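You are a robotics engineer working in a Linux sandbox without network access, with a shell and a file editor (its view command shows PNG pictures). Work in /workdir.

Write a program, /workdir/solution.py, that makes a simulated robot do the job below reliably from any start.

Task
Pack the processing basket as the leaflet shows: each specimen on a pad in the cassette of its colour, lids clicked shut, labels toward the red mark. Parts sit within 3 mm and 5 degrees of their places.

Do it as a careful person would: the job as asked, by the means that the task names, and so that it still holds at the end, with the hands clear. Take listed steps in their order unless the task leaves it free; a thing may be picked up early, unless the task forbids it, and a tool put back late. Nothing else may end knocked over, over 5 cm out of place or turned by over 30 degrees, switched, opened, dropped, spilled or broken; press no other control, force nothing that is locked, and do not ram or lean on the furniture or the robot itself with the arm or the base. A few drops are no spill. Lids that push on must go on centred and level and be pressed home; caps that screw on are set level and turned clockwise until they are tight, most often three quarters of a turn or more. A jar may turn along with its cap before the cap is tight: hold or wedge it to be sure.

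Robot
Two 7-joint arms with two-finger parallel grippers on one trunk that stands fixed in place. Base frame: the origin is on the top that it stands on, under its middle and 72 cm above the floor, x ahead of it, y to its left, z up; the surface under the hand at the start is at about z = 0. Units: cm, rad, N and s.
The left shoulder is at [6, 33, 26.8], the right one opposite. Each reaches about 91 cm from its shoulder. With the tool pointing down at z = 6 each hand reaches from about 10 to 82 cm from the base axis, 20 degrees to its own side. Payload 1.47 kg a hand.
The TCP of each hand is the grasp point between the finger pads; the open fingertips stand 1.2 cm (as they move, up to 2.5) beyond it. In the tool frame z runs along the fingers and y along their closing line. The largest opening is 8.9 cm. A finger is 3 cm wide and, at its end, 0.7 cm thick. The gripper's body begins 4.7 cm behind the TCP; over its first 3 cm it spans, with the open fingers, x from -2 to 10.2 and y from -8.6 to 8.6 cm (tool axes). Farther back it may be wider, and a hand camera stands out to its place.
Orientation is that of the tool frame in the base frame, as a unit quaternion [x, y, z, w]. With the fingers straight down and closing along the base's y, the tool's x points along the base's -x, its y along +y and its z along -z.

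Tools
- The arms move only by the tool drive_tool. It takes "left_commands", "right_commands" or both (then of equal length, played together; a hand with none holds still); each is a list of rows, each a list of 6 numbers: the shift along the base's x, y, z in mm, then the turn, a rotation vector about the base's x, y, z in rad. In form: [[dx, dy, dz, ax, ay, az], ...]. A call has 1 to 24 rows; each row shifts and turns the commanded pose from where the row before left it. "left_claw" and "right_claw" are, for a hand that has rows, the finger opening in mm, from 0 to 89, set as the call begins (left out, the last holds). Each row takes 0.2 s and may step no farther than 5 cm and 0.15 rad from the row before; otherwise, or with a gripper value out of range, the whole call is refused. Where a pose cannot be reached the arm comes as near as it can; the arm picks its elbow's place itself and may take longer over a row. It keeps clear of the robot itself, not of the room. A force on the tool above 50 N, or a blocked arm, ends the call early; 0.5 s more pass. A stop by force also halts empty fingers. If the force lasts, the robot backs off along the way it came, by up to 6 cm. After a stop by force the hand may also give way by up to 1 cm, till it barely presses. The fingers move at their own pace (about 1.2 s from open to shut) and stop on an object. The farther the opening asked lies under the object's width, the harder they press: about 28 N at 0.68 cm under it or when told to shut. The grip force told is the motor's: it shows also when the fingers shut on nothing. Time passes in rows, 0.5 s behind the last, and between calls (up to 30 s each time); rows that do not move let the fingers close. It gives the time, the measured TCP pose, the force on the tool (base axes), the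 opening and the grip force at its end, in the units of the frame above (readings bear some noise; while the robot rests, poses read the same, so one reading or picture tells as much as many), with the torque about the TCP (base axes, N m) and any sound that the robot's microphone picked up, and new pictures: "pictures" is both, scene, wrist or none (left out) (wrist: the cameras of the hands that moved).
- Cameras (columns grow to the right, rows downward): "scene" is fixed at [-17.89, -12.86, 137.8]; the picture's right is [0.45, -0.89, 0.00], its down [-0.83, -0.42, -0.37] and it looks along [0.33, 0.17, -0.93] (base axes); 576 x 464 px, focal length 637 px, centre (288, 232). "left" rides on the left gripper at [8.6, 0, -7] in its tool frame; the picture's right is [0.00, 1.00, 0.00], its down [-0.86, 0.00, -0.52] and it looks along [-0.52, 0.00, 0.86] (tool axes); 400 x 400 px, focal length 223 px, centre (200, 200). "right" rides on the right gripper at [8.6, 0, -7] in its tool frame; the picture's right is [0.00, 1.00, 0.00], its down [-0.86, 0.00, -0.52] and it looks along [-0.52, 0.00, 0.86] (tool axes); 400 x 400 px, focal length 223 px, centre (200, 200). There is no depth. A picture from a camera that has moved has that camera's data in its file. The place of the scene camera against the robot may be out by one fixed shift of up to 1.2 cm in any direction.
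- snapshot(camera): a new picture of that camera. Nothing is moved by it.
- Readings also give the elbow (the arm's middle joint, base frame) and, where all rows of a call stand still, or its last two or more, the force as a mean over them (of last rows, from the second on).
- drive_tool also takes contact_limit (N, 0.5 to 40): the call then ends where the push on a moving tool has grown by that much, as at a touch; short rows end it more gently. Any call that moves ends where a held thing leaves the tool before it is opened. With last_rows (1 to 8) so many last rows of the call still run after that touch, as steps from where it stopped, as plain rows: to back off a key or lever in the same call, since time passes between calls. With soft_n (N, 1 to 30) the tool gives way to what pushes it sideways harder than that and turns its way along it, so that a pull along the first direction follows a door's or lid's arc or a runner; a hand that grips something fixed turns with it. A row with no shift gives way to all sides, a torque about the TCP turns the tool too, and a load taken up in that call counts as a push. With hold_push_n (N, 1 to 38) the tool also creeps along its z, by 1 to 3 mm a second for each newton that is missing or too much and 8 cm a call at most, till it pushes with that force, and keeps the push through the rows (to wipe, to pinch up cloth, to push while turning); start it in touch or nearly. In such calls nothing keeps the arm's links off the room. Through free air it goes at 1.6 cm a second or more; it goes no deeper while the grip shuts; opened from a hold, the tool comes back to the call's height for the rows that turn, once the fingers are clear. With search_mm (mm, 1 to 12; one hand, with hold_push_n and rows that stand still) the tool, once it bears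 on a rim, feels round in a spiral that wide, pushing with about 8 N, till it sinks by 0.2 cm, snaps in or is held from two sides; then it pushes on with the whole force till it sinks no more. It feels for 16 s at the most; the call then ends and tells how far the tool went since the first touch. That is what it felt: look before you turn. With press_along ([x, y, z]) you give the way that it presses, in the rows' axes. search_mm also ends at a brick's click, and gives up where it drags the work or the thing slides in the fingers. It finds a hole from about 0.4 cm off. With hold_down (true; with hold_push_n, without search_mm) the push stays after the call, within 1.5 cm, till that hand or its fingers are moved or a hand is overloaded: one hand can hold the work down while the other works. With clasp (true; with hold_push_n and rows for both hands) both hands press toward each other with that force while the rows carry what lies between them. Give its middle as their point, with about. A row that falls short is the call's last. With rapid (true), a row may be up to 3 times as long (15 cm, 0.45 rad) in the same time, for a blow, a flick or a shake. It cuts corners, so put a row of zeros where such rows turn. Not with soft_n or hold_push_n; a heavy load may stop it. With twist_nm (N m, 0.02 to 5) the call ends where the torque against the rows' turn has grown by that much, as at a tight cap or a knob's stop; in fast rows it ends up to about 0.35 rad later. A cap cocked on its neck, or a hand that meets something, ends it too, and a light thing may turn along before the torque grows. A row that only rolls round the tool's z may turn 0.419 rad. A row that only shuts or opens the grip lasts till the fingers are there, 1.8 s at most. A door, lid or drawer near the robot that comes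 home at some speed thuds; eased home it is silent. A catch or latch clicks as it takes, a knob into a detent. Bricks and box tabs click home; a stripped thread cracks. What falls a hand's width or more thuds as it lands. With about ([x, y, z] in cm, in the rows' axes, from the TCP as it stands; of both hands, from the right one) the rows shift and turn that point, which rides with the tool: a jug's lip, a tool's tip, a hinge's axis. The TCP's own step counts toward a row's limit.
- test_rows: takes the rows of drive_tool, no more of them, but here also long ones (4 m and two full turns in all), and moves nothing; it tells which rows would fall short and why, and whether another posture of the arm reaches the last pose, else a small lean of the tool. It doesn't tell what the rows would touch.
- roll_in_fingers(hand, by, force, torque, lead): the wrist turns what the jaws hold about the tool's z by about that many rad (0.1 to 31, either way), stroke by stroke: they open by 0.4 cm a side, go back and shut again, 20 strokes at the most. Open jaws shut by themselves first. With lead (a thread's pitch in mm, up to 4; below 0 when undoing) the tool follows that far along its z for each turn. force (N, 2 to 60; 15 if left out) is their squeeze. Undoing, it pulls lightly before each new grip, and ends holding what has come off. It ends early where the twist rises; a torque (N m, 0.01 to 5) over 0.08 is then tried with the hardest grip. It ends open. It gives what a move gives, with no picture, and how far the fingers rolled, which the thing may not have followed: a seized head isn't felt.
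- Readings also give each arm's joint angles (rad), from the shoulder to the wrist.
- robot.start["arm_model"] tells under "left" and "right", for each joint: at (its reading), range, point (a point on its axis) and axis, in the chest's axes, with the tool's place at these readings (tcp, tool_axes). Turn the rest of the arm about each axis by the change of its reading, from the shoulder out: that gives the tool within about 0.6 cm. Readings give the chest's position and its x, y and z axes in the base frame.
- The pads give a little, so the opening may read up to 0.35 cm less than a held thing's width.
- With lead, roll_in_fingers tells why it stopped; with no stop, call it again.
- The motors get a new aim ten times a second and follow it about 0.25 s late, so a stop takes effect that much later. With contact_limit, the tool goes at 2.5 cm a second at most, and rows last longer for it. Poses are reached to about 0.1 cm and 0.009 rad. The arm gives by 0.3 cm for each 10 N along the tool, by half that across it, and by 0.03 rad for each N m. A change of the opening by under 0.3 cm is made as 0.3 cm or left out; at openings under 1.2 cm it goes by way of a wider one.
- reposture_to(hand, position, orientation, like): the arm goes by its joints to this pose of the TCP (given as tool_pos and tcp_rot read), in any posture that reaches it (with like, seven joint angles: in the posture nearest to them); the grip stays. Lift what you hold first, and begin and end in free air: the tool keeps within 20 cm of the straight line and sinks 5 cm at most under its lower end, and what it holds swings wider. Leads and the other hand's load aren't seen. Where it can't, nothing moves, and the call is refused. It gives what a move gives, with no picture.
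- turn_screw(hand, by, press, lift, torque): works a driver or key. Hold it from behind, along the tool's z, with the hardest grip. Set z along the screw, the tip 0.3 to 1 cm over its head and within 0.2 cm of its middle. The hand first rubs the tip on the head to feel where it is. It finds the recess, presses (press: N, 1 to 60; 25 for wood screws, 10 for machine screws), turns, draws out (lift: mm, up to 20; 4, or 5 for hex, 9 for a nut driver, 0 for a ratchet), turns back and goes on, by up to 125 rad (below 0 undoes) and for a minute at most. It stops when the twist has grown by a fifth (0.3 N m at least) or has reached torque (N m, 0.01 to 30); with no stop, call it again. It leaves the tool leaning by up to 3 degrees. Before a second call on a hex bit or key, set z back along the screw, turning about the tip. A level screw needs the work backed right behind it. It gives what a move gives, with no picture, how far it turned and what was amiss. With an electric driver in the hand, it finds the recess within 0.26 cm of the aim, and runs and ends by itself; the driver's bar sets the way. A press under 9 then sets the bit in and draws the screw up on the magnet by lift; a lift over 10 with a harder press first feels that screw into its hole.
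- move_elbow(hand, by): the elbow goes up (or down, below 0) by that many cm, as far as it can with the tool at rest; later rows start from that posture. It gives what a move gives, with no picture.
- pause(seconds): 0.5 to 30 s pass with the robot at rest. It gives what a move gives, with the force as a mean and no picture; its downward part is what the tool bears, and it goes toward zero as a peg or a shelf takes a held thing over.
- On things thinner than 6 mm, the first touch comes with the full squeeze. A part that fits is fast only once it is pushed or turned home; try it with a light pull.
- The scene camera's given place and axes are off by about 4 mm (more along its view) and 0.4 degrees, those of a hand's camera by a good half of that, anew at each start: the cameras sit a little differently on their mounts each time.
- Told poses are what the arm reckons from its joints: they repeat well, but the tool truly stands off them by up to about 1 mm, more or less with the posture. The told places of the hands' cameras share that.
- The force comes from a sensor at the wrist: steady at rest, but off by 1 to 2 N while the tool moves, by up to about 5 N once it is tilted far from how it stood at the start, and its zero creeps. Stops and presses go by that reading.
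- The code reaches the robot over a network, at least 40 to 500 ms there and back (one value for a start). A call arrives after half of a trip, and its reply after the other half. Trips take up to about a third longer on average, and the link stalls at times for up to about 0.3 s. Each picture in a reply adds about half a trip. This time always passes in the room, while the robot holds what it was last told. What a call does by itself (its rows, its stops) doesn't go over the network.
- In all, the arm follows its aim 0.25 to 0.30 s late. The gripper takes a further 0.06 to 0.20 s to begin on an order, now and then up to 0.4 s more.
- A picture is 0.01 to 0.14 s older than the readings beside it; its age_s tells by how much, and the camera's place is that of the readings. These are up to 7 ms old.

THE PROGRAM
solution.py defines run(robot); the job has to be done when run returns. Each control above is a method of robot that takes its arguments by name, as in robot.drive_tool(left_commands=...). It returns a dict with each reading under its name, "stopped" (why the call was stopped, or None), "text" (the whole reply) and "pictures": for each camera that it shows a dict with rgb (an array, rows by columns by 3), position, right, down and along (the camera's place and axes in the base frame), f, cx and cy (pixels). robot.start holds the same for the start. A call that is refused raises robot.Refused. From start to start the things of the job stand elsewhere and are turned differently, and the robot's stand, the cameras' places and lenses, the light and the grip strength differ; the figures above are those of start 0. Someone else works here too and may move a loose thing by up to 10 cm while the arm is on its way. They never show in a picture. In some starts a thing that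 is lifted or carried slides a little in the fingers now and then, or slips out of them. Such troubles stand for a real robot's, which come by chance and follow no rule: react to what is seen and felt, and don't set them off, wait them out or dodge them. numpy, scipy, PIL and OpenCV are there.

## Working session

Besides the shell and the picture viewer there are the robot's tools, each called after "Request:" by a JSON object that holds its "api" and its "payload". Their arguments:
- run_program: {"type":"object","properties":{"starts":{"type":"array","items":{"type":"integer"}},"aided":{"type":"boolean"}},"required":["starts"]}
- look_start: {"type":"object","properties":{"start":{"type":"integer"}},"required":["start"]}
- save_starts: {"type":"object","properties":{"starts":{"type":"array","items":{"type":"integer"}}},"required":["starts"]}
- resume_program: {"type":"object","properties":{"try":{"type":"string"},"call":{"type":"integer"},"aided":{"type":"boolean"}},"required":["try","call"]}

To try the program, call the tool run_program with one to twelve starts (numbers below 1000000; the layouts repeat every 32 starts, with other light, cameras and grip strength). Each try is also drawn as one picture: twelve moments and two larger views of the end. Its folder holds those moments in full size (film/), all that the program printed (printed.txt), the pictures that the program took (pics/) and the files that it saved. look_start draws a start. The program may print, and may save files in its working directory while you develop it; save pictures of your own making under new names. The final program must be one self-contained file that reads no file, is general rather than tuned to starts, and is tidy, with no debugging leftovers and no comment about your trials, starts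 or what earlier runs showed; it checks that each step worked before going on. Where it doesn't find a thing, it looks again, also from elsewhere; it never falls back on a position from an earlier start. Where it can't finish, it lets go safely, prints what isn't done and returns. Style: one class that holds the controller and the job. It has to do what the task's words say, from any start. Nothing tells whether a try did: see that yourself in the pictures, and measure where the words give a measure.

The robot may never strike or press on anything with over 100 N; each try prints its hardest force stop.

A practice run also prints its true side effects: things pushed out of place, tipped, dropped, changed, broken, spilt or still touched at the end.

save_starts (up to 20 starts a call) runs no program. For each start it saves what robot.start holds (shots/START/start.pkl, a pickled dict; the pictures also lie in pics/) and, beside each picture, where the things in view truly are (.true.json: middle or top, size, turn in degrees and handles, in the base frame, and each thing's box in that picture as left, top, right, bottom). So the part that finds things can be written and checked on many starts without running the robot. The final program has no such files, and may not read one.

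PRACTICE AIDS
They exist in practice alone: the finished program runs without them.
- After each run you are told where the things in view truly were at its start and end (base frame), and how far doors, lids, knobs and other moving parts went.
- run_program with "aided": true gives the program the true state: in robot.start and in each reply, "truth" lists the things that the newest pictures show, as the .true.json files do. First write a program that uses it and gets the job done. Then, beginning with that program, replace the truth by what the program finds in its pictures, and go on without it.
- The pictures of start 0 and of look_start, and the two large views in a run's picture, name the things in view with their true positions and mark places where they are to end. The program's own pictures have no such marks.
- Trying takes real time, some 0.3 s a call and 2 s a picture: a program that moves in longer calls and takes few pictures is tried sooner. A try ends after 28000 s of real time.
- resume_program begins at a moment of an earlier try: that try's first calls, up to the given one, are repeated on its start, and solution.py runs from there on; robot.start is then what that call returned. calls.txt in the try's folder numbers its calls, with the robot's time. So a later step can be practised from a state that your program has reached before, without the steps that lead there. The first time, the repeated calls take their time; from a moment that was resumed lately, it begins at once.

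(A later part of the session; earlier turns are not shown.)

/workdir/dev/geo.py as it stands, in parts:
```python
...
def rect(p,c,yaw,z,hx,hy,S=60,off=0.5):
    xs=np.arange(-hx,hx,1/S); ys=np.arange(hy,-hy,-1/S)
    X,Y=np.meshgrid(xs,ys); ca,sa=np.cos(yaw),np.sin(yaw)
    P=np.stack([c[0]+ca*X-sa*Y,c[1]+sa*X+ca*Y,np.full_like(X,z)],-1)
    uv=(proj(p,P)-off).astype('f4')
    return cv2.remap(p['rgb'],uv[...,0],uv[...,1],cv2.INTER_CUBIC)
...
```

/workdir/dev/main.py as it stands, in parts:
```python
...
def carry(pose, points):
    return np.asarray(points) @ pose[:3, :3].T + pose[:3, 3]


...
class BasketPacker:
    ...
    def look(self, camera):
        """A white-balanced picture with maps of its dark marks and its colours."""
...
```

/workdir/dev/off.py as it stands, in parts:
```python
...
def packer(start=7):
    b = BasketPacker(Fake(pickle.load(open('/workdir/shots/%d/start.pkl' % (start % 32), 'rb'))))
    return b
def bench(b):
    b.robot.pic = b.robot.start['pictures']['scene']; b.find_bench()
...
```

```bash
cd /workdir; sed -n 900,1460p dev/main.py
```

```text
        self.set_opening(hand, 8.9)
        for _ in range(4):
            views, poses = [], []
            distance, bearing = self.polar(hand, self.basket)
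            for twist in np.radians((-135, -45, 45, 135)):
                if self.travel(hand, self.outward(hand, distance, bearing, TRAVEL_Z) @ upright(0, 0, 0, -twist)):
                    view = self.look(hand)
                    if not self.track_basket(view):
                        break
                    views.append(view)
                    poses.append(self.fit([view], self.packed, self.basket, LOOSE).pose)
                    if apart(poses[0], poses[-1]) > 1.5:
                        break
            if len(views) > 2 and self.solve_mount(hand, views, poses):
                return self.read_mark(views)
        return False

    def solve_mount(self, hand, views, poses):
        corners = [(x, y, 1.8) for x in (-6, 6) for y in (-3, 3)]

        def errors(x):
            true = carry(upright(x[6], x[7], 0, x[8]), corners)
            seen = [carry(view.told @ frame(x[:3], x[3:6]) @ inv(view.eye) @ pose, corners)
                    for view, pose in zip(views, poses)]
            return np.r_[np.ravel(seen - true) / 0.06, x[:3] / (0.2, 0.2, 0.45), x[3:6] / 0.004]

        solution = least_squares(errors, np.r_[np.zeros(6), self.basket[:2, 3], yaw_of(self.basket)])
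        if np.sqrt(np.mean(solution.fun ** 2)) > 1.5:
            return False
        x = solution.x
        self.mount[hand], self.basket = frame(x[:3], x[3:6]), upright(x[6], x[7], 0, x[8])
        for view in views:
            view.eye = view.told @ self.mount[hand]
        return True

    def read_mark(self, views):
        """Turns the basket's frame so that the red mark lies at -y."""
        strip = [(x, -y, 0.7) for x in np.linspace(-1.8, 1.8, 9) for y in (4.3, 4.5, 4.7)]
        turned = self.basket @ upright(0, 0, 0, np.pi)
        here, there = (max(self.sample(view, view.maps['red'], carry(pose, strip)).mean() for view in views)
                       for pose in (self.basket, turned))
        if there > here:
            self.basket = turned
        return max(here, there) > 2 * min(here, there) + 0.1

    # ------------------------------------------------------------------ picking

    def headroom(self, item, pose, width):
        """How far back along its axis the tool must stay for its fingers to clear the table and what lies around."""
        half = (width + GRIPS[item.kind].room) / 2
        section = [(y, 0) for y in np.arange(width / 2 + 0.1, half + 0.6, 0.25)] + [(half + y, z) for y, z in FLANK]
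        points = carry(pose, [(x, side * y, finger_tip(width) - z)
                              for x in np.linspace(-1.5, 1.5, 11) for side in (1, -1) for y, z in section])
        lifts = [0, (points[:, 2].min() - min(item.pose[2, 3], 0.4)) / pose[2, 2]]
        for p in item.around + self.placed(self.packed if apart(pose, self.basket) < 20 else [], self.basket):
            enter, leave = pierce(p.pose, p.shape.solids, points, -pose[:3, 2])
            lifts += list(leave[enter < leave] + 0.05)
        return max(lifts)

    def grasps(self, item):
        """Ways to hold a part: the tool's pose in its frame, the width held, where the fingers go, and a cost.
        Only the proper ones, upright and in the middle, are good to pack with."""
        grip = GRIPS[item.kind]
        for crosswise, flip, side, lean in product((0, 1), (1, -1), (0, 1, -1), (0, -0.2, 0.2, -0.35, 0.4, -0.6, 0.6, 0.8)):
            width, length = (grip.length, grip.width) if crosswise else (grip.width, grip.length)
            if width > 8.5:
                continue
            tips = 0.15 if crosswise and item.kind == 'cassette' else grip.tips
            middle = upright(0, 0, tips, grip.across + (crosswise + flip - 1) * np.pi / 2) @ DOWN
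            pose = (middle @ frame((flip * side * min(1.7, length / 2 - 1), 0, 0), (0, lean, 0))
                    @ upright(np.clip(5 * lean, -1.5, 1.5), 0, -finger_tip(width)))
            lift = self.headroom(item, item.pose @ pose, width)
            pose = pose @ upright(0, 0, -lift)
            edge = np.linspace(-length / 2, length / 2, 41) * (item.kind != 'specimen')
            x, _, z = carry(inv(pose) @ middle, [(x, 0, tips - item.shape.size[2]) for x in edge]).T
            bite = finger_tip(width) - z[abs(x) < 1.5].min(initial=9)
            if bite > 0.15:
                makeshift = 1.5 * crosswise + abs(side) + 3 * abs(lean)
                yield Record(pose=pose, width=width, spot=(crosswise, side), proper=not makeshift,
                             cost=makeshift + 3 * bool(makeshift) + min(lift / bite, 1 / bite))

    @staticmethod
    def alike(item, pose):
        """The poses in which a part looks and fits as in this one."""
        return [pose @ upright(0, 0, 0, turn) for turn in np.arange(0, 6, item.shape.period)]

    def hover(self, item, target, failed):
        """Brings over the part the hand that can most easily take it, shunning the spots where it failed."""
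        def way(hand, grasp):
            low = item.pose @ grasp.pose
            alone = self.strain(hand, low)
            places = self.alike(item, self.basket @ target) if grasp.proper and alone < np.inf else []
            cost, later = min([(alone + 3 + 3 * grasp.proper, [])] + [(self.strain(hand, low, pose @ grasp.pose),
                              [pose @ grasp.pose]) for pose in places], key=lambda option: option[0])
            shunned = sum(3 * (spot == grasp.spot) + (spot[0] == grasp.spot[0]) for spot in failed)
            return cost + grasp.cost + shunned + 0.3 * (hand in self.parked), hand, grasp, later

        grasps = list(self.grasps(item))
        for choice, limit in (([grasp for grasp in grasps if grasp.proper], 7), (grasps, 40)):
            ways = sorted((way(hand, grasp) for hand in HANDS for grasp in choice), key=lambda way: way[0])
            for cost, item.hand, item.grasp, later in ways[:8]:
                low = item.pose @ item.grasp.pose
                if cost < limit:
                    if item.kind in UPTURNED.values():
                        self.find_spots(self.other(item.hand), item)
                    if item.stuck or not (later and self.lies_flat(item)):
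                        self.find_spots(item.hand, item)
                    self.make_way(item.hand)
                    self.rise(item.hand)
                    self.set_opening(item.hand, item.grasp.width + GRIPS[item.kind].room)
                    if self.travel(item.hand, self.above(low, 7), [low], later):
                        return True
        return False

    @staticmethod
    def resting(item, pose):
        """Snaps a measured pose to the surface that the part lies on."""
        rest = min(GRIPS[item.kind].rests, key=lambda z: abs(z - pose[2, 3]))
        if tilt_of(pose) > (0.2 if item.kind == 'specimen' else 0.07):
            return pose
        return upright(*pose[:2, 3], rest if abs(rest - pose[2, 3]) < 0.25 else pose[2, 3], yaw_of(pose))

    @staticmethod
    def lies_flat(item):
        return tilt_of(item.pose) < 0.07 and item.pose[2, 3] < 1.5

    def sight(self, item):
        """A view from above that bears out the part, or None; for a mere likeness the hand goes closer."""
        for step in (6, 0):
            view = self.look(item.hand)
            if item.astray or self.inspect(view, item):
                return view
            if not (step and self.detect(view, item, item.pose[:2, 3], 3)):
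                break
            self.feel(item.hand, self.aim[item.hand] @ upright(0, 0, step), 0.5, 8)
        return None

    def pick(self, item, target):
        """Looks until the part is found lying still, then takes it, unless it has fallen into its place.
        False if it is not there or cannot be taken."""
        failed = []
        for _ in range(7):
            if item.astray and not self.examine(item):
                return False
            if item.astray and not item.stuck and self.is_lodged(item, target):
                return True
            if not self.hover(item, target, failed):
                break
            before, high = item.pose, self.sight(item)
            if not high:
                item.astray = True
            elif apart(before, item.pose) < 2 and norm(turn_of(inv(before) @ item.pose)) < 0.3 \
                    and self.crowding(item.hand, item.pose @ item.grasp.pose) < np.inf:
                if self.close_on(item, high, 0.1 * bool(failed)):
                    return True
                failed.append(item.grasp.spot)
        return False

    def close_on(self, item, high, sink):
        """Comes down on a part, looking again from close by, then grips it (deeper by sink) and lifts it a little."""
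        hand, grasp, grip = item.hand, item.grasp, GRIPS[item.kind]
        ready = grasp.pose @ upright(0, 0, grip.tips - item.shape.size[2] - 1.3)
        if self.feel(hand, item.pose @ ready, 0.5, 8):
            return False
        fit = self.fit([high, self.look(hand)], [part(item.kind, item.colour)], item.pose, LOOSE,
                       self.placed(self.packed, self.basket))
        if fit.share > 0.7:
            item.pose = self.resting(item, fit.pose)
        elif not item.astray:
            return False
        low = item.pose @ grasp.pose @ upright(0, 0, sink)
        self.feel(hand, item.pose @ ready, 0.5, 8)
        if not self.feel(hand, low, 0.25) and norm(miss := (low - self.tool(hand))[:3, 3]) > 0.1:
            self.feel(hand, frame(miss) @ low)
        if self.tool(hand)[2, 3] < low[2, 3] + 0.3 + 2 * sink:
            self.set_opening(hand, grasp.width - grip.squeeze)
            if abs(self.width(hand) - grasp.width) < 0.25:
                if item.kind == 'pad' and item.pose[2, 3] == grip.rests[-1] and not item.astray:
                    self.tray_yaw += wrap(yaw_of(item.pose) - self.tray_yaw, np.pi)
                item.origin, item.pose = item.pose, inv(self.tool(hand)) @ item.pose
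                item.pose[1, 3] = 0
                self.held, self.clicked, item.stuck = item, False, False
                if not self.feel(hand, self.aim[hand] @ upright(0, 0, -2.5), 0.5, 8):
                    return True
                self.held, item.pose, item.astray = None, item.origin, True
            self.set_opening(hand, grasp.width + grip.room)
        return False

    def check_hold(self, hand):
        item = self.held
        if item and item.hand == hand and self.width(hand) < item.grasp.width - GRIPS[item.kind].squeeze + 0.12:
            self.held, item.pose, item.astray = None, self.tool(hand) @ item.pose, True
            self.drive(hand, self.between(self.aim[hand], raised(self.aim[hand], 1), 0.2))
            raise Setback(f'the {item.kind} left the fingers')

    def let_go(self):
        item, self.held = self.held, None
        item.pose = self.tool(item.hand) @ item.pose
        item.astray = not self.lies_flat(item)
        self.set_opening(item.hand, item.grasp.width + 0.7)
        self.move(item.hand, self.aim[item.hand] @ upright(0, 0, -2), step=0.7)

    def find_spots(self, hand, item):
        """Looks round for poses on the table with only plain surface under and around the part, toward the basket."""
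        if hand in item.spots:
            return
        self.make_way(hand)
        half, spots = item.shape.size[:2] / 2 + 2, []
        patch = np.array([(x, y, 0.2) for x, y in product(*(np.linspace(-h, h, int(6 * h)) for h in half))])
        for bearing in sorted((-0.8, -0.3, 0.3, 0.8), key=lambda bearing: abs(bearing - self.polar(hand, item.pose)[1])):
            station = self.outward(hand, 42, bearing, 24)
            if len(spots) > 8 or self.overhang(station) or not self.travel(hand, station):
                continue
            view = self.look(hand)
            smooth = cv2.GaussianBlur(np.log(view.rgb + 10), (0, 0), 1)
            busy = cv2.morphologyEx(smooth, cv2.MORPH_GRADIENT, np.ones((3, 3))).max(2)
            for x, y, yaw in product(range(-22, 15, 2), range(-26, 27, 2), np.arange(4) * np.pi / 4):
                pose = upright(*carry(view.tool, (x, y, 0))[:2], 0, self.tray_yaw + yaw)
                if 22 < self.polar(hand, pose)[0] < 56 and apart(pose, self.basket) > 11 + half.max() \
                        and ((inv(self.bench) @ pose)[:2, 3] < (30, 38)).all() \
                        and self.sample(view, busy, carry(pose, patch)).max() < 0.1 \
                        and self.visible(view, carry(pose, patch), []).all():
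                    spots.append((-apart(pose, item.pose) - 1.3 * apart(pose, self.basket), pose))
        item.spots[hand] = [pose for _, pose in distinct(spots, 3)[:8]]

    def set_aside(self):
        """Puts the held part down where it can be taken anew: on a clear spot, back where it lay, or right below."""
        item, hand = self.held, self.held.hand
        lows = [min((spot @ upright(0, 0, 0, turn) @ inv(item.pose) for turn in (0, np.pi)),
                    key=lambda pose: self.strain(hand, pose)) for spot in item.spots.get(hand, ())]
        lows = [low for low in lows if self.strain(hand, low) < 10] + [item.origin @ inv(item.pose)]
        while self.held:
            with suppress(Setback):
                low = lows.pop(0) if (chosen := bool(lows)) else at_height(self.aim[hand], 3)
                if not chosen or self.travel(hand, self.above(low), [low]):
                    if not self.feel(hand, raised(low, 1.5), 0.5, 8):
                        self.feel(hand, raised(low, -1), 0.3)
                    self.let_go()

    def make_room(self, item, target):
        """Puts aside one of the loose parts that hem this one in; False if there is none to be taken."""
        for other in item.around:
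            if self.pick(other, target):
                self.set_aside()
                self.sightings.append(part(other.kind, other.colour, other.pose, other.astray))
                return True
        return False

    @contextmanager
    def reaching(self, hand, options, path):
        """Keeps the hand at the end of the easiest option's path, three poses, and then takes it back.
        The last joint needs a quarter turn to spare, or the elbow would swing out on the way."""
        for option in sorted(options, key=lambda option: self.strain(hand, path(option)[0])):
            start, near, end = path(option)
            if all(joints[6] > -1.3 for _, joints in self.plans(hand, [start])[:1]) \
                    and self.travel(hand, start) and self.reachable(hand, [near, end]):
                with ExitStack() as way_back:
                    way_back.callback(self.move, hand, start)
                    self.move(hand, near)
                    way_back.callback(self.move, hand, near)
                    if not self.feel(hand, end, 0.5, 8):
                        yield option
                        return
        raise Setback('the hands cannot meet')

    def turn_over(self, kind, colour):
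< truncated 39 characters >nds turn toward each other, and the other one takes it by its free sides."""
        item, grip = self.held, GRIPS[kind]
        meeting = min((upright(38, y, 21) for y in (-5, -10, 0, 5, 10, 15)),
                      key=lambda pose: self.overhang(pose, ((0, 45, 0), (0, -45, 0))))
        giver, taker = item.hand, self.other(item.hand)
        side, width = 1 if taker == 'left' else -1, grip.width + grip.length - item.grasp.width

        def path(hold, *stages):
            return [meeting @ frame((0, side * y, 0), (side * quarters * np.pi / 2, 0, 0)) @ hold for y, quarters in stages]

        self.set_opening(taker, width + 1.2)
        turns = [upright(0, 0, 0, k * np.pi / 2) for k in range(4)]
        holds = [upright(0, 0, finger_tip(width) - 0.1, grip.across + (k + item.grasp.spot[0]) * np.pi / 2) @ DOWN
                 for k in (1, -1)]
        with self.reaching(giver, turns, lambda turn: path(turn @ inv(item.pose), (-25, 0), (-8, 1), (0, 1))) as turn:
            righted = turn @ upright(0, 0, SHAPES[kind].size[2]) @ DOWN
            with self.reaching(taker, holds, lambda hold: path(righted @ hold, (25, 2), (8, 1), (0, 1))) as hold:
                self.set_opening(taker, width - grip.squeeze)
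                if abs(self.width(taker) - width) > 0.25:
                    self.set_opening(taker, width + 1.2)
                    raise Setback(f'the {kind} could not be passed on')
                self.let_go()
                item.kind, item.colour, item.shape = kind, colour, SHAPES[kind]
                self.held, item.hand, item.pose, item.grasp = item, taker, inv(hold), Record(width=width, proper=False)
        self.make_way(taker)

    # ------------------------------------------------------------------ placing

    def measure_hold(self, view, against=None):
        """Updates how the part sits in the fingers; returns it as it stands in the room."""
        item = self.held
        alone, expected = [part(item.kind, item.colour)], view.tool @ item.pose
        axis = int(GRIPS[item.kind].across == 0)
        slack = np.array([0.5, 0.5, 0.1 if item.kind == 'pad' else 0.3, 0.005, 0.005, 0.005])
        slack[axis], slack[3 + axis] = 0.04, 0.06
        best = self.fit([view], alone, expected, slack, against=against)
        if best.share < 0.85 or len(item.shape.marks):
            guesses = [raised(expected, -drop) @ frame(turn=pitch * np.eye(3)[axis])
                       for drop in (0, 0.35, 0.7) for pitch in (0, 0.06, -0.06, 0.13, -0.13)]
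            pose = max((self.search([view], alone, guess, 1.5, 0)[0] for guess in guesses), key=lambda match: match[0])[1]
            best = max(best, self.fit([view], alone, pose, slack, against=against), key=lambda fit: fit.count)
        if best.share < 0.5:
            raise Setback(f'the {item.kind} is not seen in the fingers')
        item.pose = inv(view.tool) @ best.pose
        slip = item.pose @ item.grasp.pose
        if tilt_of(slip) > 0.16 or norm(slip[:2, 3]) > 1:
            raise Setback(f'the {item.kind} has slid too far in the fingers')
        return part(item.kind, item.colour, best.pose)

    def release_pose(self, item, target):
        """The tool pose at which the held part is let go: seated, or with the fingertips on its cassette's rim."""
        pose = target @ inv(item.pose)
        if item.kind in INLAYS:
            rim = self.basket[2, 3] + self.cassette_at(inv(self.basket) @ target).pose[2, 3] + 1.7
            pose = at_height(pose, rim + finger_tip(self.width(item.hand)))
        return raised(pose, 0.1) if item.kind == 'lid' else pose

    def cassette_at(self, target):
        """The uppermost cassette on the target's side of the basket."""
        return [p for p in self.packed if p.kind == 'cassette' and p.pose[0, 3] * target[0, 3] > 0][-1]

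    def backdrop(self, item, target):
        """The colour against which a part shows in its place."""
        return self.cassette_at(target).colour if item.kind == 'pad' else 'teal' if item.kind == 'specimen' else None

    def viewpoints(self, item, low):
        """Poses near the place of release from which the camera sees past the held part."""
        top = at_height(low, max(self.above(low)[2, 3], low[2, 3] + 5.5))
        if item.kind in PLATES:
            return sorted((top @ upright(-3, side * 12, 0) for side in (1, -1)), key=lambda pose: self.strain(item.hand, pose))
        return [top @ upright(-back, 0, 0) for back in (5, 2.5, 0)]

    def approach(self, item, target):
        """Carries the part to a viewpoint at the basket and looks until the basket is found standing still."""
        hand = item.hand
        for _ in range(5):
            before = self.basket
            goals = sorted(self.alike(item, target), key=lambda goal: self.strain(hand, before @ goal @ inv(item.pose)))
            for goal in goals:
                low = self.release_pose(item, before @ goal)
                if any(self.travel(hand, pose, [at_height(low, pose[2, 3]), low]) for pose in self.viewpoints(item, low)):
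                    break
            else:
                raise Setback(f'the place of the {item.kind} is out of reach')
            view = self.look(hand)
            held = self.measure_hold(view)
            if not self.track_basket(view, [held]):
                self.seek_basket(hand)
            elif apart(before, self.basket) < 0.5 and abs(wrap(yaw_of(before) - yaw_of(self.basket))) < 0.06:
                return goal
        raise Setback('the basket was not found standing still')

    def seek_basket(self, hand):
        """Looks for the basket from higher up and from the sides."""
        for x, y in ((-4, 0), (-4, 12), (-4, -12), (8, 0), (-14, 0)):
            if self.travel(hand, at_height(self.centred(hand, self.basket), 20) @ upright(x, y, 0)):
                view = self.look(hand)
                if self.track_basket(view, self.placed([self.held], view.tool) if self.held else []):
                    return
        raise Setback('the basket is lost from sight')

    def settle(self, hand, goal):
        """Moves to a pose and takes out what the arm then misses of it."""
        self.move(hand, goal)
        for _ in range(2):
            miss = (goal - self.tool(hand))[:3, 3] * (1, 1, 0)
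            if norm(miss) > 0.05:
                self.move(hand, frame(miss) @ self.aim[hand])

    def lower(self, item, goal):
        """Sets the held part down, feeling round if it catches on an edge; False if it does not get there."""
        hand, grip = item.hand, GRIPS[item.kind]
        low = self.release_pose(item, self.basket @ goal)
        self.move(hand, at_height(low, self.aim[hand][2, 3]))
        if self.feel(hand, raised(low, grip.entry), 0.5, 8):
            return False
        view = self.look(hand)
        held = self.measure_hold(view, self.backdrop(item, goal))
        fit = self.fit([view], self.packed, self.basket, LEVEL, [held])
        if fit.probes > 30 and fit.share < 0.4:
            return False
        low = self.release_pose(item, self.basket @ goal)
        self.settle(hand, raised(low, grip.entry - 0.3))
        for x, y in NUDGES:
            if x or y:
                self.settle(hand, at_height(low @ upright(x, y, 0), self.aim[hand][2, 3] + 0.3))
            self.feel(hand, at_height(self.aim[hand], low[2, 3] - 0.5))
            gap = self.tool(hand)[2, 3] - low[2, 3]
            if gap < grip.play:
                if item.kind not in INLAYS and gap > 0.2:
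                    self.drive(hand, [self.aim[hand]] * int(6 + 5 * gap), hold_push_n=10)
                return gap > -0.4
        return False

    def place(self, item, target):
        """Brings the held part to its place and lets go."""
        for _ in range(2):
            goal = self.approach(item, target)
            if self.lower(item, goal):
                self.let_go()
                item.pose = self.basket @ goal
                return
        raise Setback(f'the {item.kind} did not go into its place')

    def offset(self, item, target):
        """The pose of a loose part relative to its place."""
        offset = inv(self.basket @ target) @ item.pose
        turn = yaw_of(offset)
        return offset @ upright(0, 0, 0, wrap(turn, item.shape.period) * (item.kind != 'specimen') - turn)

    def is_lodged(self, item, target):
        """Whether a loose part lies so near its place that it can be slid or pressed home."""
        if item.kind in UPTURNED.values():
            return False
        offset = self.offset(item, target)
        if item.kind in INLAYS:
            return norm(offset[:2, 3]) < 1.6 and offset[2, 3] < 1 and abs(yaw_of(offset)) < 0.3
        return norm(offset[:2, 3]) < 0.33 and offset[2, 3] < GRIPS[item.kind].play and abs(yaw_of(offset)) < 0.07

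    def view_seat(self, item):
        """Updates the pose of a part that should lie in its place; False if it does not show there.
        A plate hides the basket, so it is viewed from where the basket was."""
        hand, goal = item.hand, inv(self.basket) @ item.pose
        plate, inlay = item.kind in PLATES, item.kind in INLAYS
        self.rise(hand, 3.5)
        viewpoint = at_height(self.viewpoints(item, self.centred(hand, item.pose))[0], self.aim[hand][2, 3] + 3 * plate)
        if self.reachable(hand, [viewpoint]):
            self.move(hand, viewpoint)
        view = self.look(hand)
        if not plate:
            self.track_basket(view, [item], wide=False)
        slack = (0.3, 0.3, 0.05, 0.01, 0.01, 0.05) if inlay else (0.3, 0.3, 0.2, 0.03, 0.03, 0.05)
        fit = self.lock([view], [part(item.kind, item.colour if inlay else None)], self.basket @ goal, slack,
                        self.placed(self.packed, self.basket), self.backdrop(item, goal))
        if fit.share > 0.6:
            item.pose = fit.pose
        return fit.share > 0.6

    def touch(self, item):
        """Sets the shut fingertips on the middle of a part in the basket."""
        hand = item.hand
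        self.set_opening(hand, 0)
        face = upright(*carry(item.pose, (0, 0, GRIPS[item.kind].press)), yaw_of(self.basket))
        lows = [raised(face, finger_tip(0)) @ upright(0, 0, 0, turn) @ DOWN for turn in (np.pi / 2, -np.pi / 2)]
        for low in sorted(lows, key=lambda pose: norm(turn_of(inv(self.aim[hand]) @ pose))):
            if self.travel(hand, self.above(low, 3), [low]):
                if self.feel(hand, raised(low, 0.7), 0.5, 8) or self.feel(hand, raised(low, -1)):
                    return True
        return False

    def press(self, item, *forces):
        """Presses a part home with one force after another; True once it has clicked."""
        for force in forces if self.touch(item) else ():
            if not self.clicked:
                self.drive(item.hand, [self.aim[item.hand]] * 6, hold_push_n=force)
        return self.clicked

    def slide(self, item, target):
        """Draws a pad or specimen to its place under a light push."""
        goal = item.pose @ inv(self.offset(item, target))
        if self.touch(item):
            start = self.aim[item.hand]
            end = at_height(goal @ inv(levelled(item.pose)) @ start, start[2, 3])
            self.drive(item.hand, [start] * 3 + self.between(start, end, 0.12) + [end] * 3, hold_push_n=4)
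            item.pose = goal

    def seat(self, item, target):
        """Makes sure that the part sits in its place, sliding or pressing it home if need be."""
        for limit in (0.16, 0.2, 0.24, 0.28):
            if not any(locate(item) and self.is_lodged(item, target) for locate in (self.view_seat, self.examine)):
                break
            offset = self.offset(item, target)
            home = abs(offset[2, 3]) / 0.35 + tilt_of(offset) / 0.09 < 1.3
            if item.kind == 'lid':
                home = home and self.press(item, 14, 26, 38)
            elif item.kind in INLAYS:
                home = home and norm(offset[:2, 3]) < (limit if item.kind == 'specimen' else 0.28)
                if not home:
                    self.slide(item, target)
            elif not home:
                self.press(item, 14)
                item.pose = item.pose @ inv(offset)
            if home:
                return self.packed.append(part(item.kind, item.colour, target @ at_height(levelled(offset), 0)))
        item.stuck = True
        raise Setback(f'the {item.kind} does not sit in its place')

    def note(self, *_):
        pass

    def install(self, kind, colour, target):
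        """Fetches a part and puts it at the target, a pose in the basket's frame.
        A part that was put down or dropped on the way is the first to be tried again."""
        problem = Setback(f'no {kind} was found that could be taken')
        for item in islice(self.survey(kind, colour), 12):
            try:
                if self.pick(item, target):
                    if item.kind != kind:
                        self.turn_over(kind, colour)
                    if self.held and item.grasp.proper:
                        self.place(item, target)
                    if not self.held:
                        return self.seat(item, target)
                elif not (self.in_basket(item.pose) or self.make_room(item, target)):
                    continue
            except Setback as setback:
                problem, item.astray, item.stuck = setback, True, item.stuck or bool(self.held)
                self.note(setback)
            if self.held:
                self.set_aside()
            self.sightings.insert(0, part(kind, colour, item.pose, item.astray or item.kind != kind, item.stuck))
        raise problem

    # ------------------------------------------------------------------ the job

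    def target(self, kind, x, z):
        """A place of the leaflet in the basket's frame, allowing for how the parts under it have come to sit."""
        place = upright(x, 0, z)
        if kind == 'cassette':
            return at_height([p for p in self.packed if p.kind in ('basket', 'tier')][-1].pose @ place, z)
        if kind not in PLATES:
            place = self.cassette_at(place).pose @ upright(0, CAVITY_Y, z)
        if kind == 'specimen':
            place[:2, 3] = (place[:2, 3] + (x, CAVITY_Y)) / 2
        return place

    def run(self):
        try:
            self.find_bench()
            self.find_basket()
            for kind, colour, x, z in LEAFLET:
                self.install(kind, colour, self.target(kind, x, z))
            print('The basket is packed.')
        except Setback as setback:
            left = [f'{colour} {kind}' if colour else kind for kind, colour, *_ in LEAFLET[len(self.packed) - 1:]]
            print(f'Stopped, as {setback}. Not packed:', ', '.join(left))
        self.withdraw()

    def withdraw(self):
        """Takes both hands out of the way."""
        for hand in sorted(HANDS, key=lambda hand: hand in self.parked):
            with suppress(Setback):
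                self.park(hand)


def run(robot):
    BasketPacker(robot).run()
```

```bash
cd /workdir; cat dev/ed.py; cat dev/debug.py; cat dev/off.py; cat dev/lg.sh; cat dev/lint.py; ls; ls runs 2>/dev/null | tail -20
```

```text
import re
PATH = '/workdir/dev/main.py'
class Ed:
    def __init__(e): e.s = open(PATH).read()
    def sub(e, old, new, many=False):
        assert e.s.count(old) >= 1, old
        assert many or e.s.count(old) == 1, ('many', old)
        e.s = e.s.replace(old, new)
    def method(e, name, new):
        m = re.search(r'(    @staticmethod\n)?    def %s\(.*?(?=\n(    @staticmethod\n    def |    def |    # -----|\ndef ))' % name, e.s, re.S)
        assert m, name
        e.s = e.s[:m.start()] + new.strip('\n') + ('\n' if new.strip() else '') + e.s[m.end() + (0 if new.strip() else 1):]
    def save(e): open(PATH, 'w').write(e.s)


# ======== development harness ========
import pickle, time, traceback
np.set_printoptions(precision=2, suppress=True, linewidth=200)
LOG = open('log.txt', 'w')
def log(*a): print(*a, file=LOG, flush=True)
def loud(*a): log('*', *a)
def shout(*a): log('*', *a); print(*a)
def fmt(T): return '[%.2f %.2f %.2f y%.1f t%.1f]' % (*T[:3, 3], np.degrees(yaw_of(T)), np.degrees(tilt_of(T)))
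NAMES = {'basket': 'processing', 'tier': 'upper tier', 'cover': 'basket cover', 'cassette': 'large cassette', 'lid': 'cassette lid', 'pad': 'biopsy', 'specimen': 'inked', 'upturned lid': 'cassette lid', 'upturned cassette': 'large cassette'}
class Spy:
    def __init__(s, robot): s.r = robot; s.Refused = robot.Refused; s.start = robot.start; s.n = 0; s.truth = None; s.pic = None; s.refused = 0
    def __getattr__(s, name):
        f = getattr(s.r, name)
        def call(**kw):
            try: r = f(**kw)
            except s.Refused as e:
                s.refused += 1; log('  #%d REFUSED' % s.n, name, str(e)[:60], kw.get('hand'), np.round(kw.get('position', 0), 1), np.round(kw.get('like', 0), 1), 'from', np.round(s.owner.joints(kw['hand']), 1) if 'hand' in kw else ''); raise
            s.n += 1
            if name == 'snapshot': s.truth = r.get('truth'); s.pic = r['pictures'][kw['camera']]
            elif name == 'test_rows':
                if 'every row' not in r['text']: log('  #%d test' % s.n, r['text'][:150].replace('\n', ' '))
            else:
                h = kw.get('hand') or ('left' if 'left_commands' in kw else 'right')
                if name == 'move_elbow': log('  #%d elbow' % s.n, h, s.owner.state[h + '_elbow'], '->', r[h + '_elbow'], np.round(r[h + '_joint angles'], 1), 't', r['t'], r['text'][:70].replace('\n', ' '))
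                if r['stopped'] or r.get('heard') or 'short' in r['text'] or h + '_claw' in kw or 'hold_push_n' in kw:
                    log('  #%d' % s.n, name[:5], h, 't', r['t'], r[h + '_tool_pos'], 'F', r[h + '_force'], 'w', r[h + '_width'], r[h + '_finger_force'], 'q', np.round(r[h + '_joint angles'], 1), r.get('heard') or '', (r['stopped'] or '').replace('the force on the tool changed by as much as was asked', 'TOUCH').split('; the commanded')[0][:140], r['text'][:200] if 'short' in r['text'] else '')
            return r
        return call
class Debug(BasketPacker):
    def __init__(s, robot):
        super().__init__(Spy(robot)); s.robot.owner = s; s.views = []; s.nv = 0; s.t0 = time.time(); s.lastfit = ''; s.seats = []; s.step = ''; s.events = []
    def flush(s):
        if s.views: pickle.dump(s.views, open('views%03d.pkl' % (s.nv - len(s.views)), 'wb')); s.views = []
    def true(s, kind, pose):
        c = [t for t in s.robot.truth or [] if NAMES[kind] in t['name']]
        if not c: return ''
        t = min(c, key=lambda t: norm(np.array(t['centre']) - carry(pose, (0, 0, SHAPES[kind].size[2] / 2))))
        d = carry(pose, (0, 0, SHAPES[kind].size[2] / 2 if kind != 'basket' else 3.85)) - t['centre']
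        return 'err %s yaw %.1f tilt %s' % (d, np.degrees(wrap(yaw_of(pose) - np.radians(t['yaw']), SHAPES[kind].period)), t['tilt'])
    def true_seat(s, kind, target):
        T = s.robot.truth or []
        c = [t for t in T if NAMES[kind] in t['name']]; b = [t for t in T if NAMES['basket'] in t['name']]
        if not c or not b: return None
        B = upright(*b[0]['centre'][:2], 0, np.radians(b[0]['yaw']))
        if abs(wrap(yaw_of(B) - yaw_of(s.basket))) > 1: return 'BASKET FLIPPED'
        G = B @ upright(np.sign(target[0, 3]) * 4.1 * (kind not in PLATES), CAVITY_Y * (kind in ('pad', 'specimen', 'lid')), target[2, 3] + SHAPES[kind].size[2] / 2)
        t = min(c, key=lambda t: norm(t['centre'] - G[:3, 3]))
        if norm(t['centre'] - G[:3, 3]) > 2.2: return None
        return np.r_[carry(inv(G), t['centre']), np.degrees(wrap(np.radians(t['yaw']) - yaw_of(G), SHAPES[kind].period)) * (kind != 'specimen'), t['tilt']]
    def look(s, hand):
        v = super().look(hand); v.n = s.nv; s.nv += 1
        pic = dict(s.robot.pic); pic['rgb'] = cv2.imencode('.png', pic['rgb'])[1]
        s.views.append(dict(hand=hand, pic=pic, truth=s.robot.truth, state={k: x for k, x in s.state.items() if k.startswith(hand)}, mount=s.mount.get(hand), call=s.robot.n, basket=s.basket, tray_yaw=s.tray_yaw, bench=s.bench,
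                            packed=[(p.kind, p.colour, p.pose) for p in s.packed], sightings=[(p.kind, p.colour, p.pose) for p in s.sightings],
                            held=s.held and (s.held.kind, s.held.colour, s.held.pose), grasp=s.held and vars(s.held.grasp)))
        if len(s.views) >= 60: s.flush()
        return v
    def detect(s, view, item, centre, radius):
        r = super().detect(view, item, centre, radius); log('  v%d detect' % view.n, item.kind, item.colour, radius, [fmt(p) for p in r]); return r
    def inspect(s, view, item):
        r = super().inspect(view, item); (log if r else loud)('  v%d inspect' % view.n, s.step, r, fmt(item.pose), s.true(item.kind, item.pose), s.lastfit); return r
    def examine(s, item):
        t = time.time(); p = item.pose; r = super().examine(item); loud('  v%d examine' % (s.nv - 1), s.step, fmt(p), '->', r and fmt(item.pose), 'UPTURNED' * (' ' in item.kind), s.true(item.kind, item.pose), '%ds' % (time.time() - t)); return r
    def hover(s, item, *a):
        t = time.time(); r = super().hover(item, *a)
        if r: h, g = item.hand, item.grasp; (log if g.proper else loud)('  hover #%d' % s.robot.n, s.step, h, g.spot, 'cost %.1f' % g.cost, fmt(s.aim[h]), np.round(s.joints(h), 1), '%ds' % (time.time() - t))
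        else: loud('  hover FAILED #%d' % s.robot.n, s.step, fmt(item.pose), '%ds' % (time.time() - t))
        return r
    def close_on(s, *a):
        r = super().close_on(*a)
        if not r: loud('  close_on failed #%d' % s.robot.n, s.step, s.lastfit)
        return r
    def set_aside(s):
        item = s.held; super().set_aside(); loud('  set aside #%d' % s.robot.n, s.step, fmt(item.pose), item.astray and 'ASTRAY' or '')
    def find_spots(s, hand, item):
        if hand in item.spots: return
        t = time.time(); super().find_spots(hand, item); r = item.spots[hand]; loud('  v%d spots' % (s.nv - 1), s.step, hand, len(r), [fmt(p) for p in r[:1]], '%ds' % (time.time() - t))
    def neighbours(s, *a):
        t = time.time(); r = super().neighbours(*a); (loud if r else log)('  around', [(p.kind, fmt(p.pose)) for p in r], '%ds' % (time.time() - t)); return r
    def make_room(s, *a):
        r = super().make_room(*a); loud('  make_room #%d' % s.robot.n, s.step, r); return r
    def glide(s, hand, *a):
        n = s.robot.refused; r = super().glide(hand, *a)
        if s.robot.refused > n and s.step: loud('  refused #%d' % s.robot.n, s.step, bool(s.held))
        return r
    def fit(s, views, *a, **k):
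        r = super().fit(views, *a, **k); s.lastfit = '(%d/%d)' % (r.count, r.probes)
        if len(views) > 1 and a[2] is LOOSE: log('  v%d both' % views[1].n, fmt(r.pose), s.true(a[0][0].kind, r.pose), s.lastfit)
        return r
    def lock(s, *a, **k):
        r = super().lock(*a, **k); s.lastfit = '(%d/%d)' % (r.count, r.probes); return r
    def track_basket(s, view, *a, **k):
        before = s.basket; r = super().track_basket(view, *a, **k); (loud if apart(before, s.basket) > 1.5 and s.step else log)('  v%d basket' % view.n, r, fmt(s.basket), s.true('basket', s.basket), s.lastfit); return r
    def solve_mount(s, hand, *a):
        r = super().solve_mount(hand, *a); log('  mount', hand, r, s.mount[hand][:3, 3], turn_of(s.mount[hand]) * 1000, fmt(s.basket), s.true('basket', s.basket)); return r
    def measure_hold(s, view, *a):
        r = super().measure_hold(view, *a); slip = s.held.pose @ s.held.grasp.pose
        (loud if tilt_of(slip) > 0.06 or norm(slip[:3, 3]) > 0.45 else log)('  v%d hold' % view.n, s.step, fmt(slip), s.true(r.kind, r.pose), s.lastfit); return r
    def lower(s, item, goal):
        n = s.robot.n; r = super().lower(item, goal); (log if r and s.robot.n - n < 9 else loud)('  lower', s.step, r, s.robot.n - n, (s.tool(item.hand) - s.release_pose(item, s.basket @ goal))[:3, 3]); return r
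    def press(s, item, *a):
        r = super().press(item, *a); (log if r and item.kind == 'lid' else loud)('  press #%d' % s.robot.n, s.step, r); return r
    def slide(s, item, target):
        loud('  slide #%d' % s.robot.n, s.step, fmt(s.offset(item, target)), s.true_seat(item.kind, target)); super().slide(item, target)
    def view_seat(s, item):
        r = super().view_seat(item); (log if r else loud)('  v%d seat' % (s.nv - 1), s.step, r, fmt(s.offset(item, s.goal)), s.true(item.kind, item.pose), s.lastfit); return r
    def note(s, e):
        loud('SETBACK #%d v%d' % (s.robot.n, s.nv), s.step, e); s.events.append('%s %s' % (s.step, ' '.join(str(e).split()[2:5])))
    def install(s, kind, colour, target):
        s.goal = target; s.step = '%d:%s' % (len(s.packed), kind); log('== %s %s #%d t=%s real=%d' % (s.step, colour, s.robot.n, s.state['t'], time.time() - s.t0))
        super().install(kind, colour, target)
        e = s.true_seat(kind, target); log('  TRUE', s.step, e); s.seats.append((s.step, e))
def run(robot):
    d = Debug(robot)
    try: d.run()
    except Exception: shout(traceback.format_exc()[-700:])
    E = [(k, e) for k, e in d.seats if e is not None]
    if d.events: print(d.events)
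    if E and not any(isinstance(e, str) for _, e in E):
        print('worst true:', [(k, e.round(2).tolist()) for k, e in sorted(E, key=lambda x: -max(norm(x[1][:3]) / 0.3, abs(x[1][3]) / 5, x[1][4] / 5))[:2]])
    elif E: print(E[0])
    shout('calls', d.robot.n, 'refused', d.robot.refused, 'views', d.nv, 'real', int(time.time() - d.t0))
    d.flush()
# offline replay of recorded views
import sys, pickle, time, glob
sys.path.insert(0, '/workdir/dev')
from main import *
import main
np.set_printoptions(precision=2, suppress=True, linewidth=200)
def fmt(T): return '[%.2f %.2f %.2f y%.1f t%.1f]' % (*T[:3, 3], np.degrees(yaw_of(T)), np.degrees(tilt_of(T)))
class Fake:
    Refused = Exception
    def __init__(s, start): s.start = start
    def snapshot(s, camera): return {'pictures': {camera: s.pic}}
def packer(start=7):
    b = BasketPacker(Fake(pickle.load(open('/workdir/shots/%d/start.pkl' % (start % 32), 'rb'))))
    return b
def bench(b):
    b.robot.pic = b.robot.start['pictures']['scene']; b.find_bench()
def views(run):
    return [d for f in sorted(glob.glob('/workdir/runs/%s/views*.pkl' % run)) for d in pickle.load(open(f, 'rb'))]
def rgb(d):
    im = d['pic']['rgb']
    return im if im.ndim == 3 else cv2.imdecode(im, 1)
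def load(b, d):
    b.robot.pic = dict(d['pic'], rgb=rgb(d)); b.state.update(d['state']); b.mount[d['hand']] = d['mount']; b.basket = d['basket']
    b.packed = [part(*p) for p in d['packed']]; b.sightings = [part(*p) for p in d.get('sightings', [])]
    b.held = part(*d['held']) if d['held'] else None
    b.tray_yaw = d.get('tray_yaw', -np.pi / 2)
    if d.get('bench') is not None: b.bench = d['bench']
    if b.held: b.held.hand = d['hand']; b.held.grasp = Record(**d['grasp']) if d.get('grasp') else None
    return b.look(d['hand'])
def draw(b, view, parts, scale=2.5):
    im = cv2.resize(np.clip(view.rgb[..., ::-1] * 1.2, 0, 255).astype('u1'), None, fx=scale, fy=scale, interpolation=cv2.INTER_CUBIC)
    for p in parts:
        for pts, col in ((p.shape.marks[:, :3], (0, 0, 255)), (p.shape.hull, (255, 0, 255))):
            if len(pts):
                w = carry(p.pose, pts)
                for q, ok in zip(b.project(view, w), b.visible(view, w, parts)):
                    cv2.circle(im, tuple(np.round((q + 0.5) * scale - 0.5).astype(int).tolist()), 2, col if ok else (255, 128, 0), -1)
    return im
#!/bin/bash
# lg.sh RUN FROMSTEP TOSTEP
sed -n "/^== $2/,/^== $3/p" /workdir/runs/$1/log.txt | grep -v REFUSED | sed 's/ q \[[^]]*\]//; s/stopped in row//; s/ ([a-z]* hand)//; s/ drive//' | cut -c1-150
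import ast, builtins, sys, re
src = open(sys.argv[1] if len(sys.argv) > 1 else '/workdir/dev/main.py').read()
tree = ast.parse(src)
top = set(dir(builtins))
for n in tree.body:
    if isinstance(n, (ast.FunctionDef, ast.ClassDef)): top.add(n.name)
    elif isinstance(n, (ast.Import, ast.ImportFrom)): top |= {(a.asname or a.name) for a in n.names}
    elif isinstance(n, ast.Assign): top |= {t.id for t in n.targets}
funcs = [n for n in tree.body if isinstance(n, ast.FunctionDef)] + [m for n in tree.body if isinstance(n, ast.ClassDef) for m in n.body if isinstance(m, ast.FunctionDef)]
for f in funcs:
    st = {n.id for n in ast.walk(f) if isinstance(n, ast.Name) and isinstance(n.ctx, ast.Store)} | {n.arg for n in ast.walk(f) if isinstance(n, ast.arg)} | {n.name for n in ast.walk(f) if isinstance(n, (ast.FunctionDef, ast.ExceptHandler))}
    ld = {n.id for n in ast.walk(f) if isinstance(n, ast.Name) and isinstance(n.ctx, ast.Load)}
    if ld - st - top: print('undefined', f.name, ld - st - top)
    if st - ld - {'_', 'self', f.name, None}: print('unused', f.name, st - ld - {'_', 'self', f.name, None})
    if len(re.findall(r'\b%s\b' % f.name, src)) < 2: print('never called', f.name)
meths = {f.name for f in funcs} | set(re.findall(r'self\.(\w+)\s*=', src))
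print('unknown attrs', set(re.findall(r'self\.(\w+)', src)) - meths)
print('unused top', [n for n in top - set(dir(builtins)) if len(re.findall(r'\b%s\b' % n, src)) < 2])
print('long lines', [i + 1 for i, l in enumerate(src.split('\n')) if len(l) > 125], 'lines', src.count('\n'))
dev
log.txt
pics
runs
shots
solution.py
start0
029_start53
029_start55
029_start59
029_start60
029_start61
029_start62
029_start63
029_start71
030_start100
030_start103
030_start105
030_start108
030_start113
030_start118
030_start121
030_start124
030_start125
030_start65
030_start96
030_start98
```

```bash
cd /workdir; cat > dev/t_rect.py <<'EOF'
from off import *
tiles=[]
for s in range(32):
    b=packer(s); bench(b)
    v=b.look('scene')
    cell=0.8
    nx,ny=90,110
    plane=b.bench@np.array([[0,-cell,nx*cell],[-cell,0,ny*cell],[0,0,0],[0,0,1]])
    im=cv2.warpPerspective(v.rgb, v.lens@(inv(v.eye)@plane)[:3],(2*ny+1,2*nx+1),flags=cv2.INTER_LINEAR|cv2.WARP_INVERSE_MAP)
    im=np.clip(im[...,::-1]*128/np.median(v.rgb),0,255).astype('u1').copy()
    def px(x,y): return (int(ny-y/cell),int(nx-x/cell))
    cv2.rectangle(im,px(30,38),px(-27,-60),(0,0,255),1)
    for p in ((0,0),(6,33),(6,-33)):
        q=carry(inv(b.bench),(*p,0)); cv2.circle(im,px(*q[:2]),3,(255,0,0),-1)
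    cv2.putText(im,str(s),(2,12),0,0.45,(0,255,255),1)
    tiles.append(im)
cv2.imwrite('/tmp/rect.png',np.vstack([np.hstack(tiles[i*8:i*8+8]) for i in range(4)]))
EOF
cd dev; python3 t_rect.py
```

```text
(no output)
```

View /tmp/rect.png

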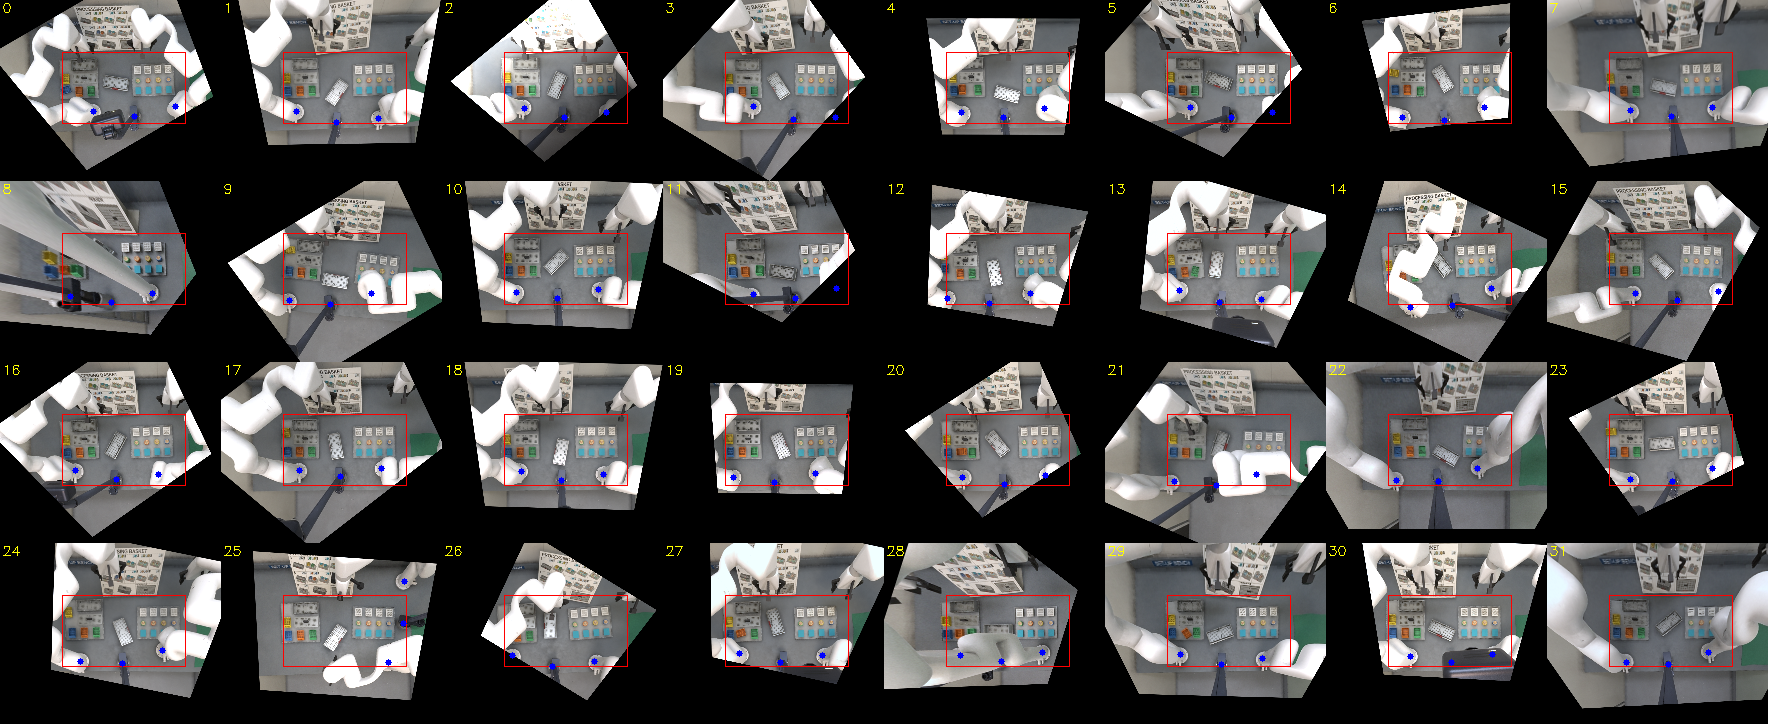

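```bash
cd /workdir; cat > dev/t_rect.py <<'EOF'
from off import *
tiles=[]
for s in (7,22,25,29,31,1):
    b=packer(s); bench(b)
    v=b.look('scene')
    cell=0.33
    nx,ny=180,270
    plane=b.bench@np.array([[0,-cell,nx*cell],[-cell,0,ny*cell],[0,0,0],[0,0,1]])
    im=cv2.warpPerspective(v.rgb, v.lens@(inv(v.eye)@plane)[:3],(2*ny+1,2*nx+1),flags=cv2.INTER_LINEAR|cv2.WARP_INVERSE_MAP)
    im=np.clip(im[...,::-1]*128/np.median(v.rgb),0,255).astype('u1').copy()
    def px(x,y): return (int(ny-y/cell),int(nx-x/cell))
    for x in (-20,-30,-40,30,40): cv2.line(im,px(x,10),px(x,0),(0,0,255),1); cv2.line(im,px(x,-40),px(x,-50),(0,0,255),1)
    for y in (40,50,-60,-70): cv2.line(im,px(0,y),px(10,y),(0,0,255),1)
    for p in ((0,0),(6,33),(6,-33)):
        q=carry(inv(b.bench),(*p,0)); cv2.circle(im,px(*q[:2]),3,(255,0,0),-1)
    cv2.putText(im,str(s),(2,12),0,0.45,(0,255,255),1)
    tiles.append(im)
cv2.imwrite('/tmp/rect.png',np.vstack([np.hstack(tiles[i*3:i*3+3]) for i in range(2)]))
EOF
cd dev; python3 t_rect.py
```

```text
(no output)
```

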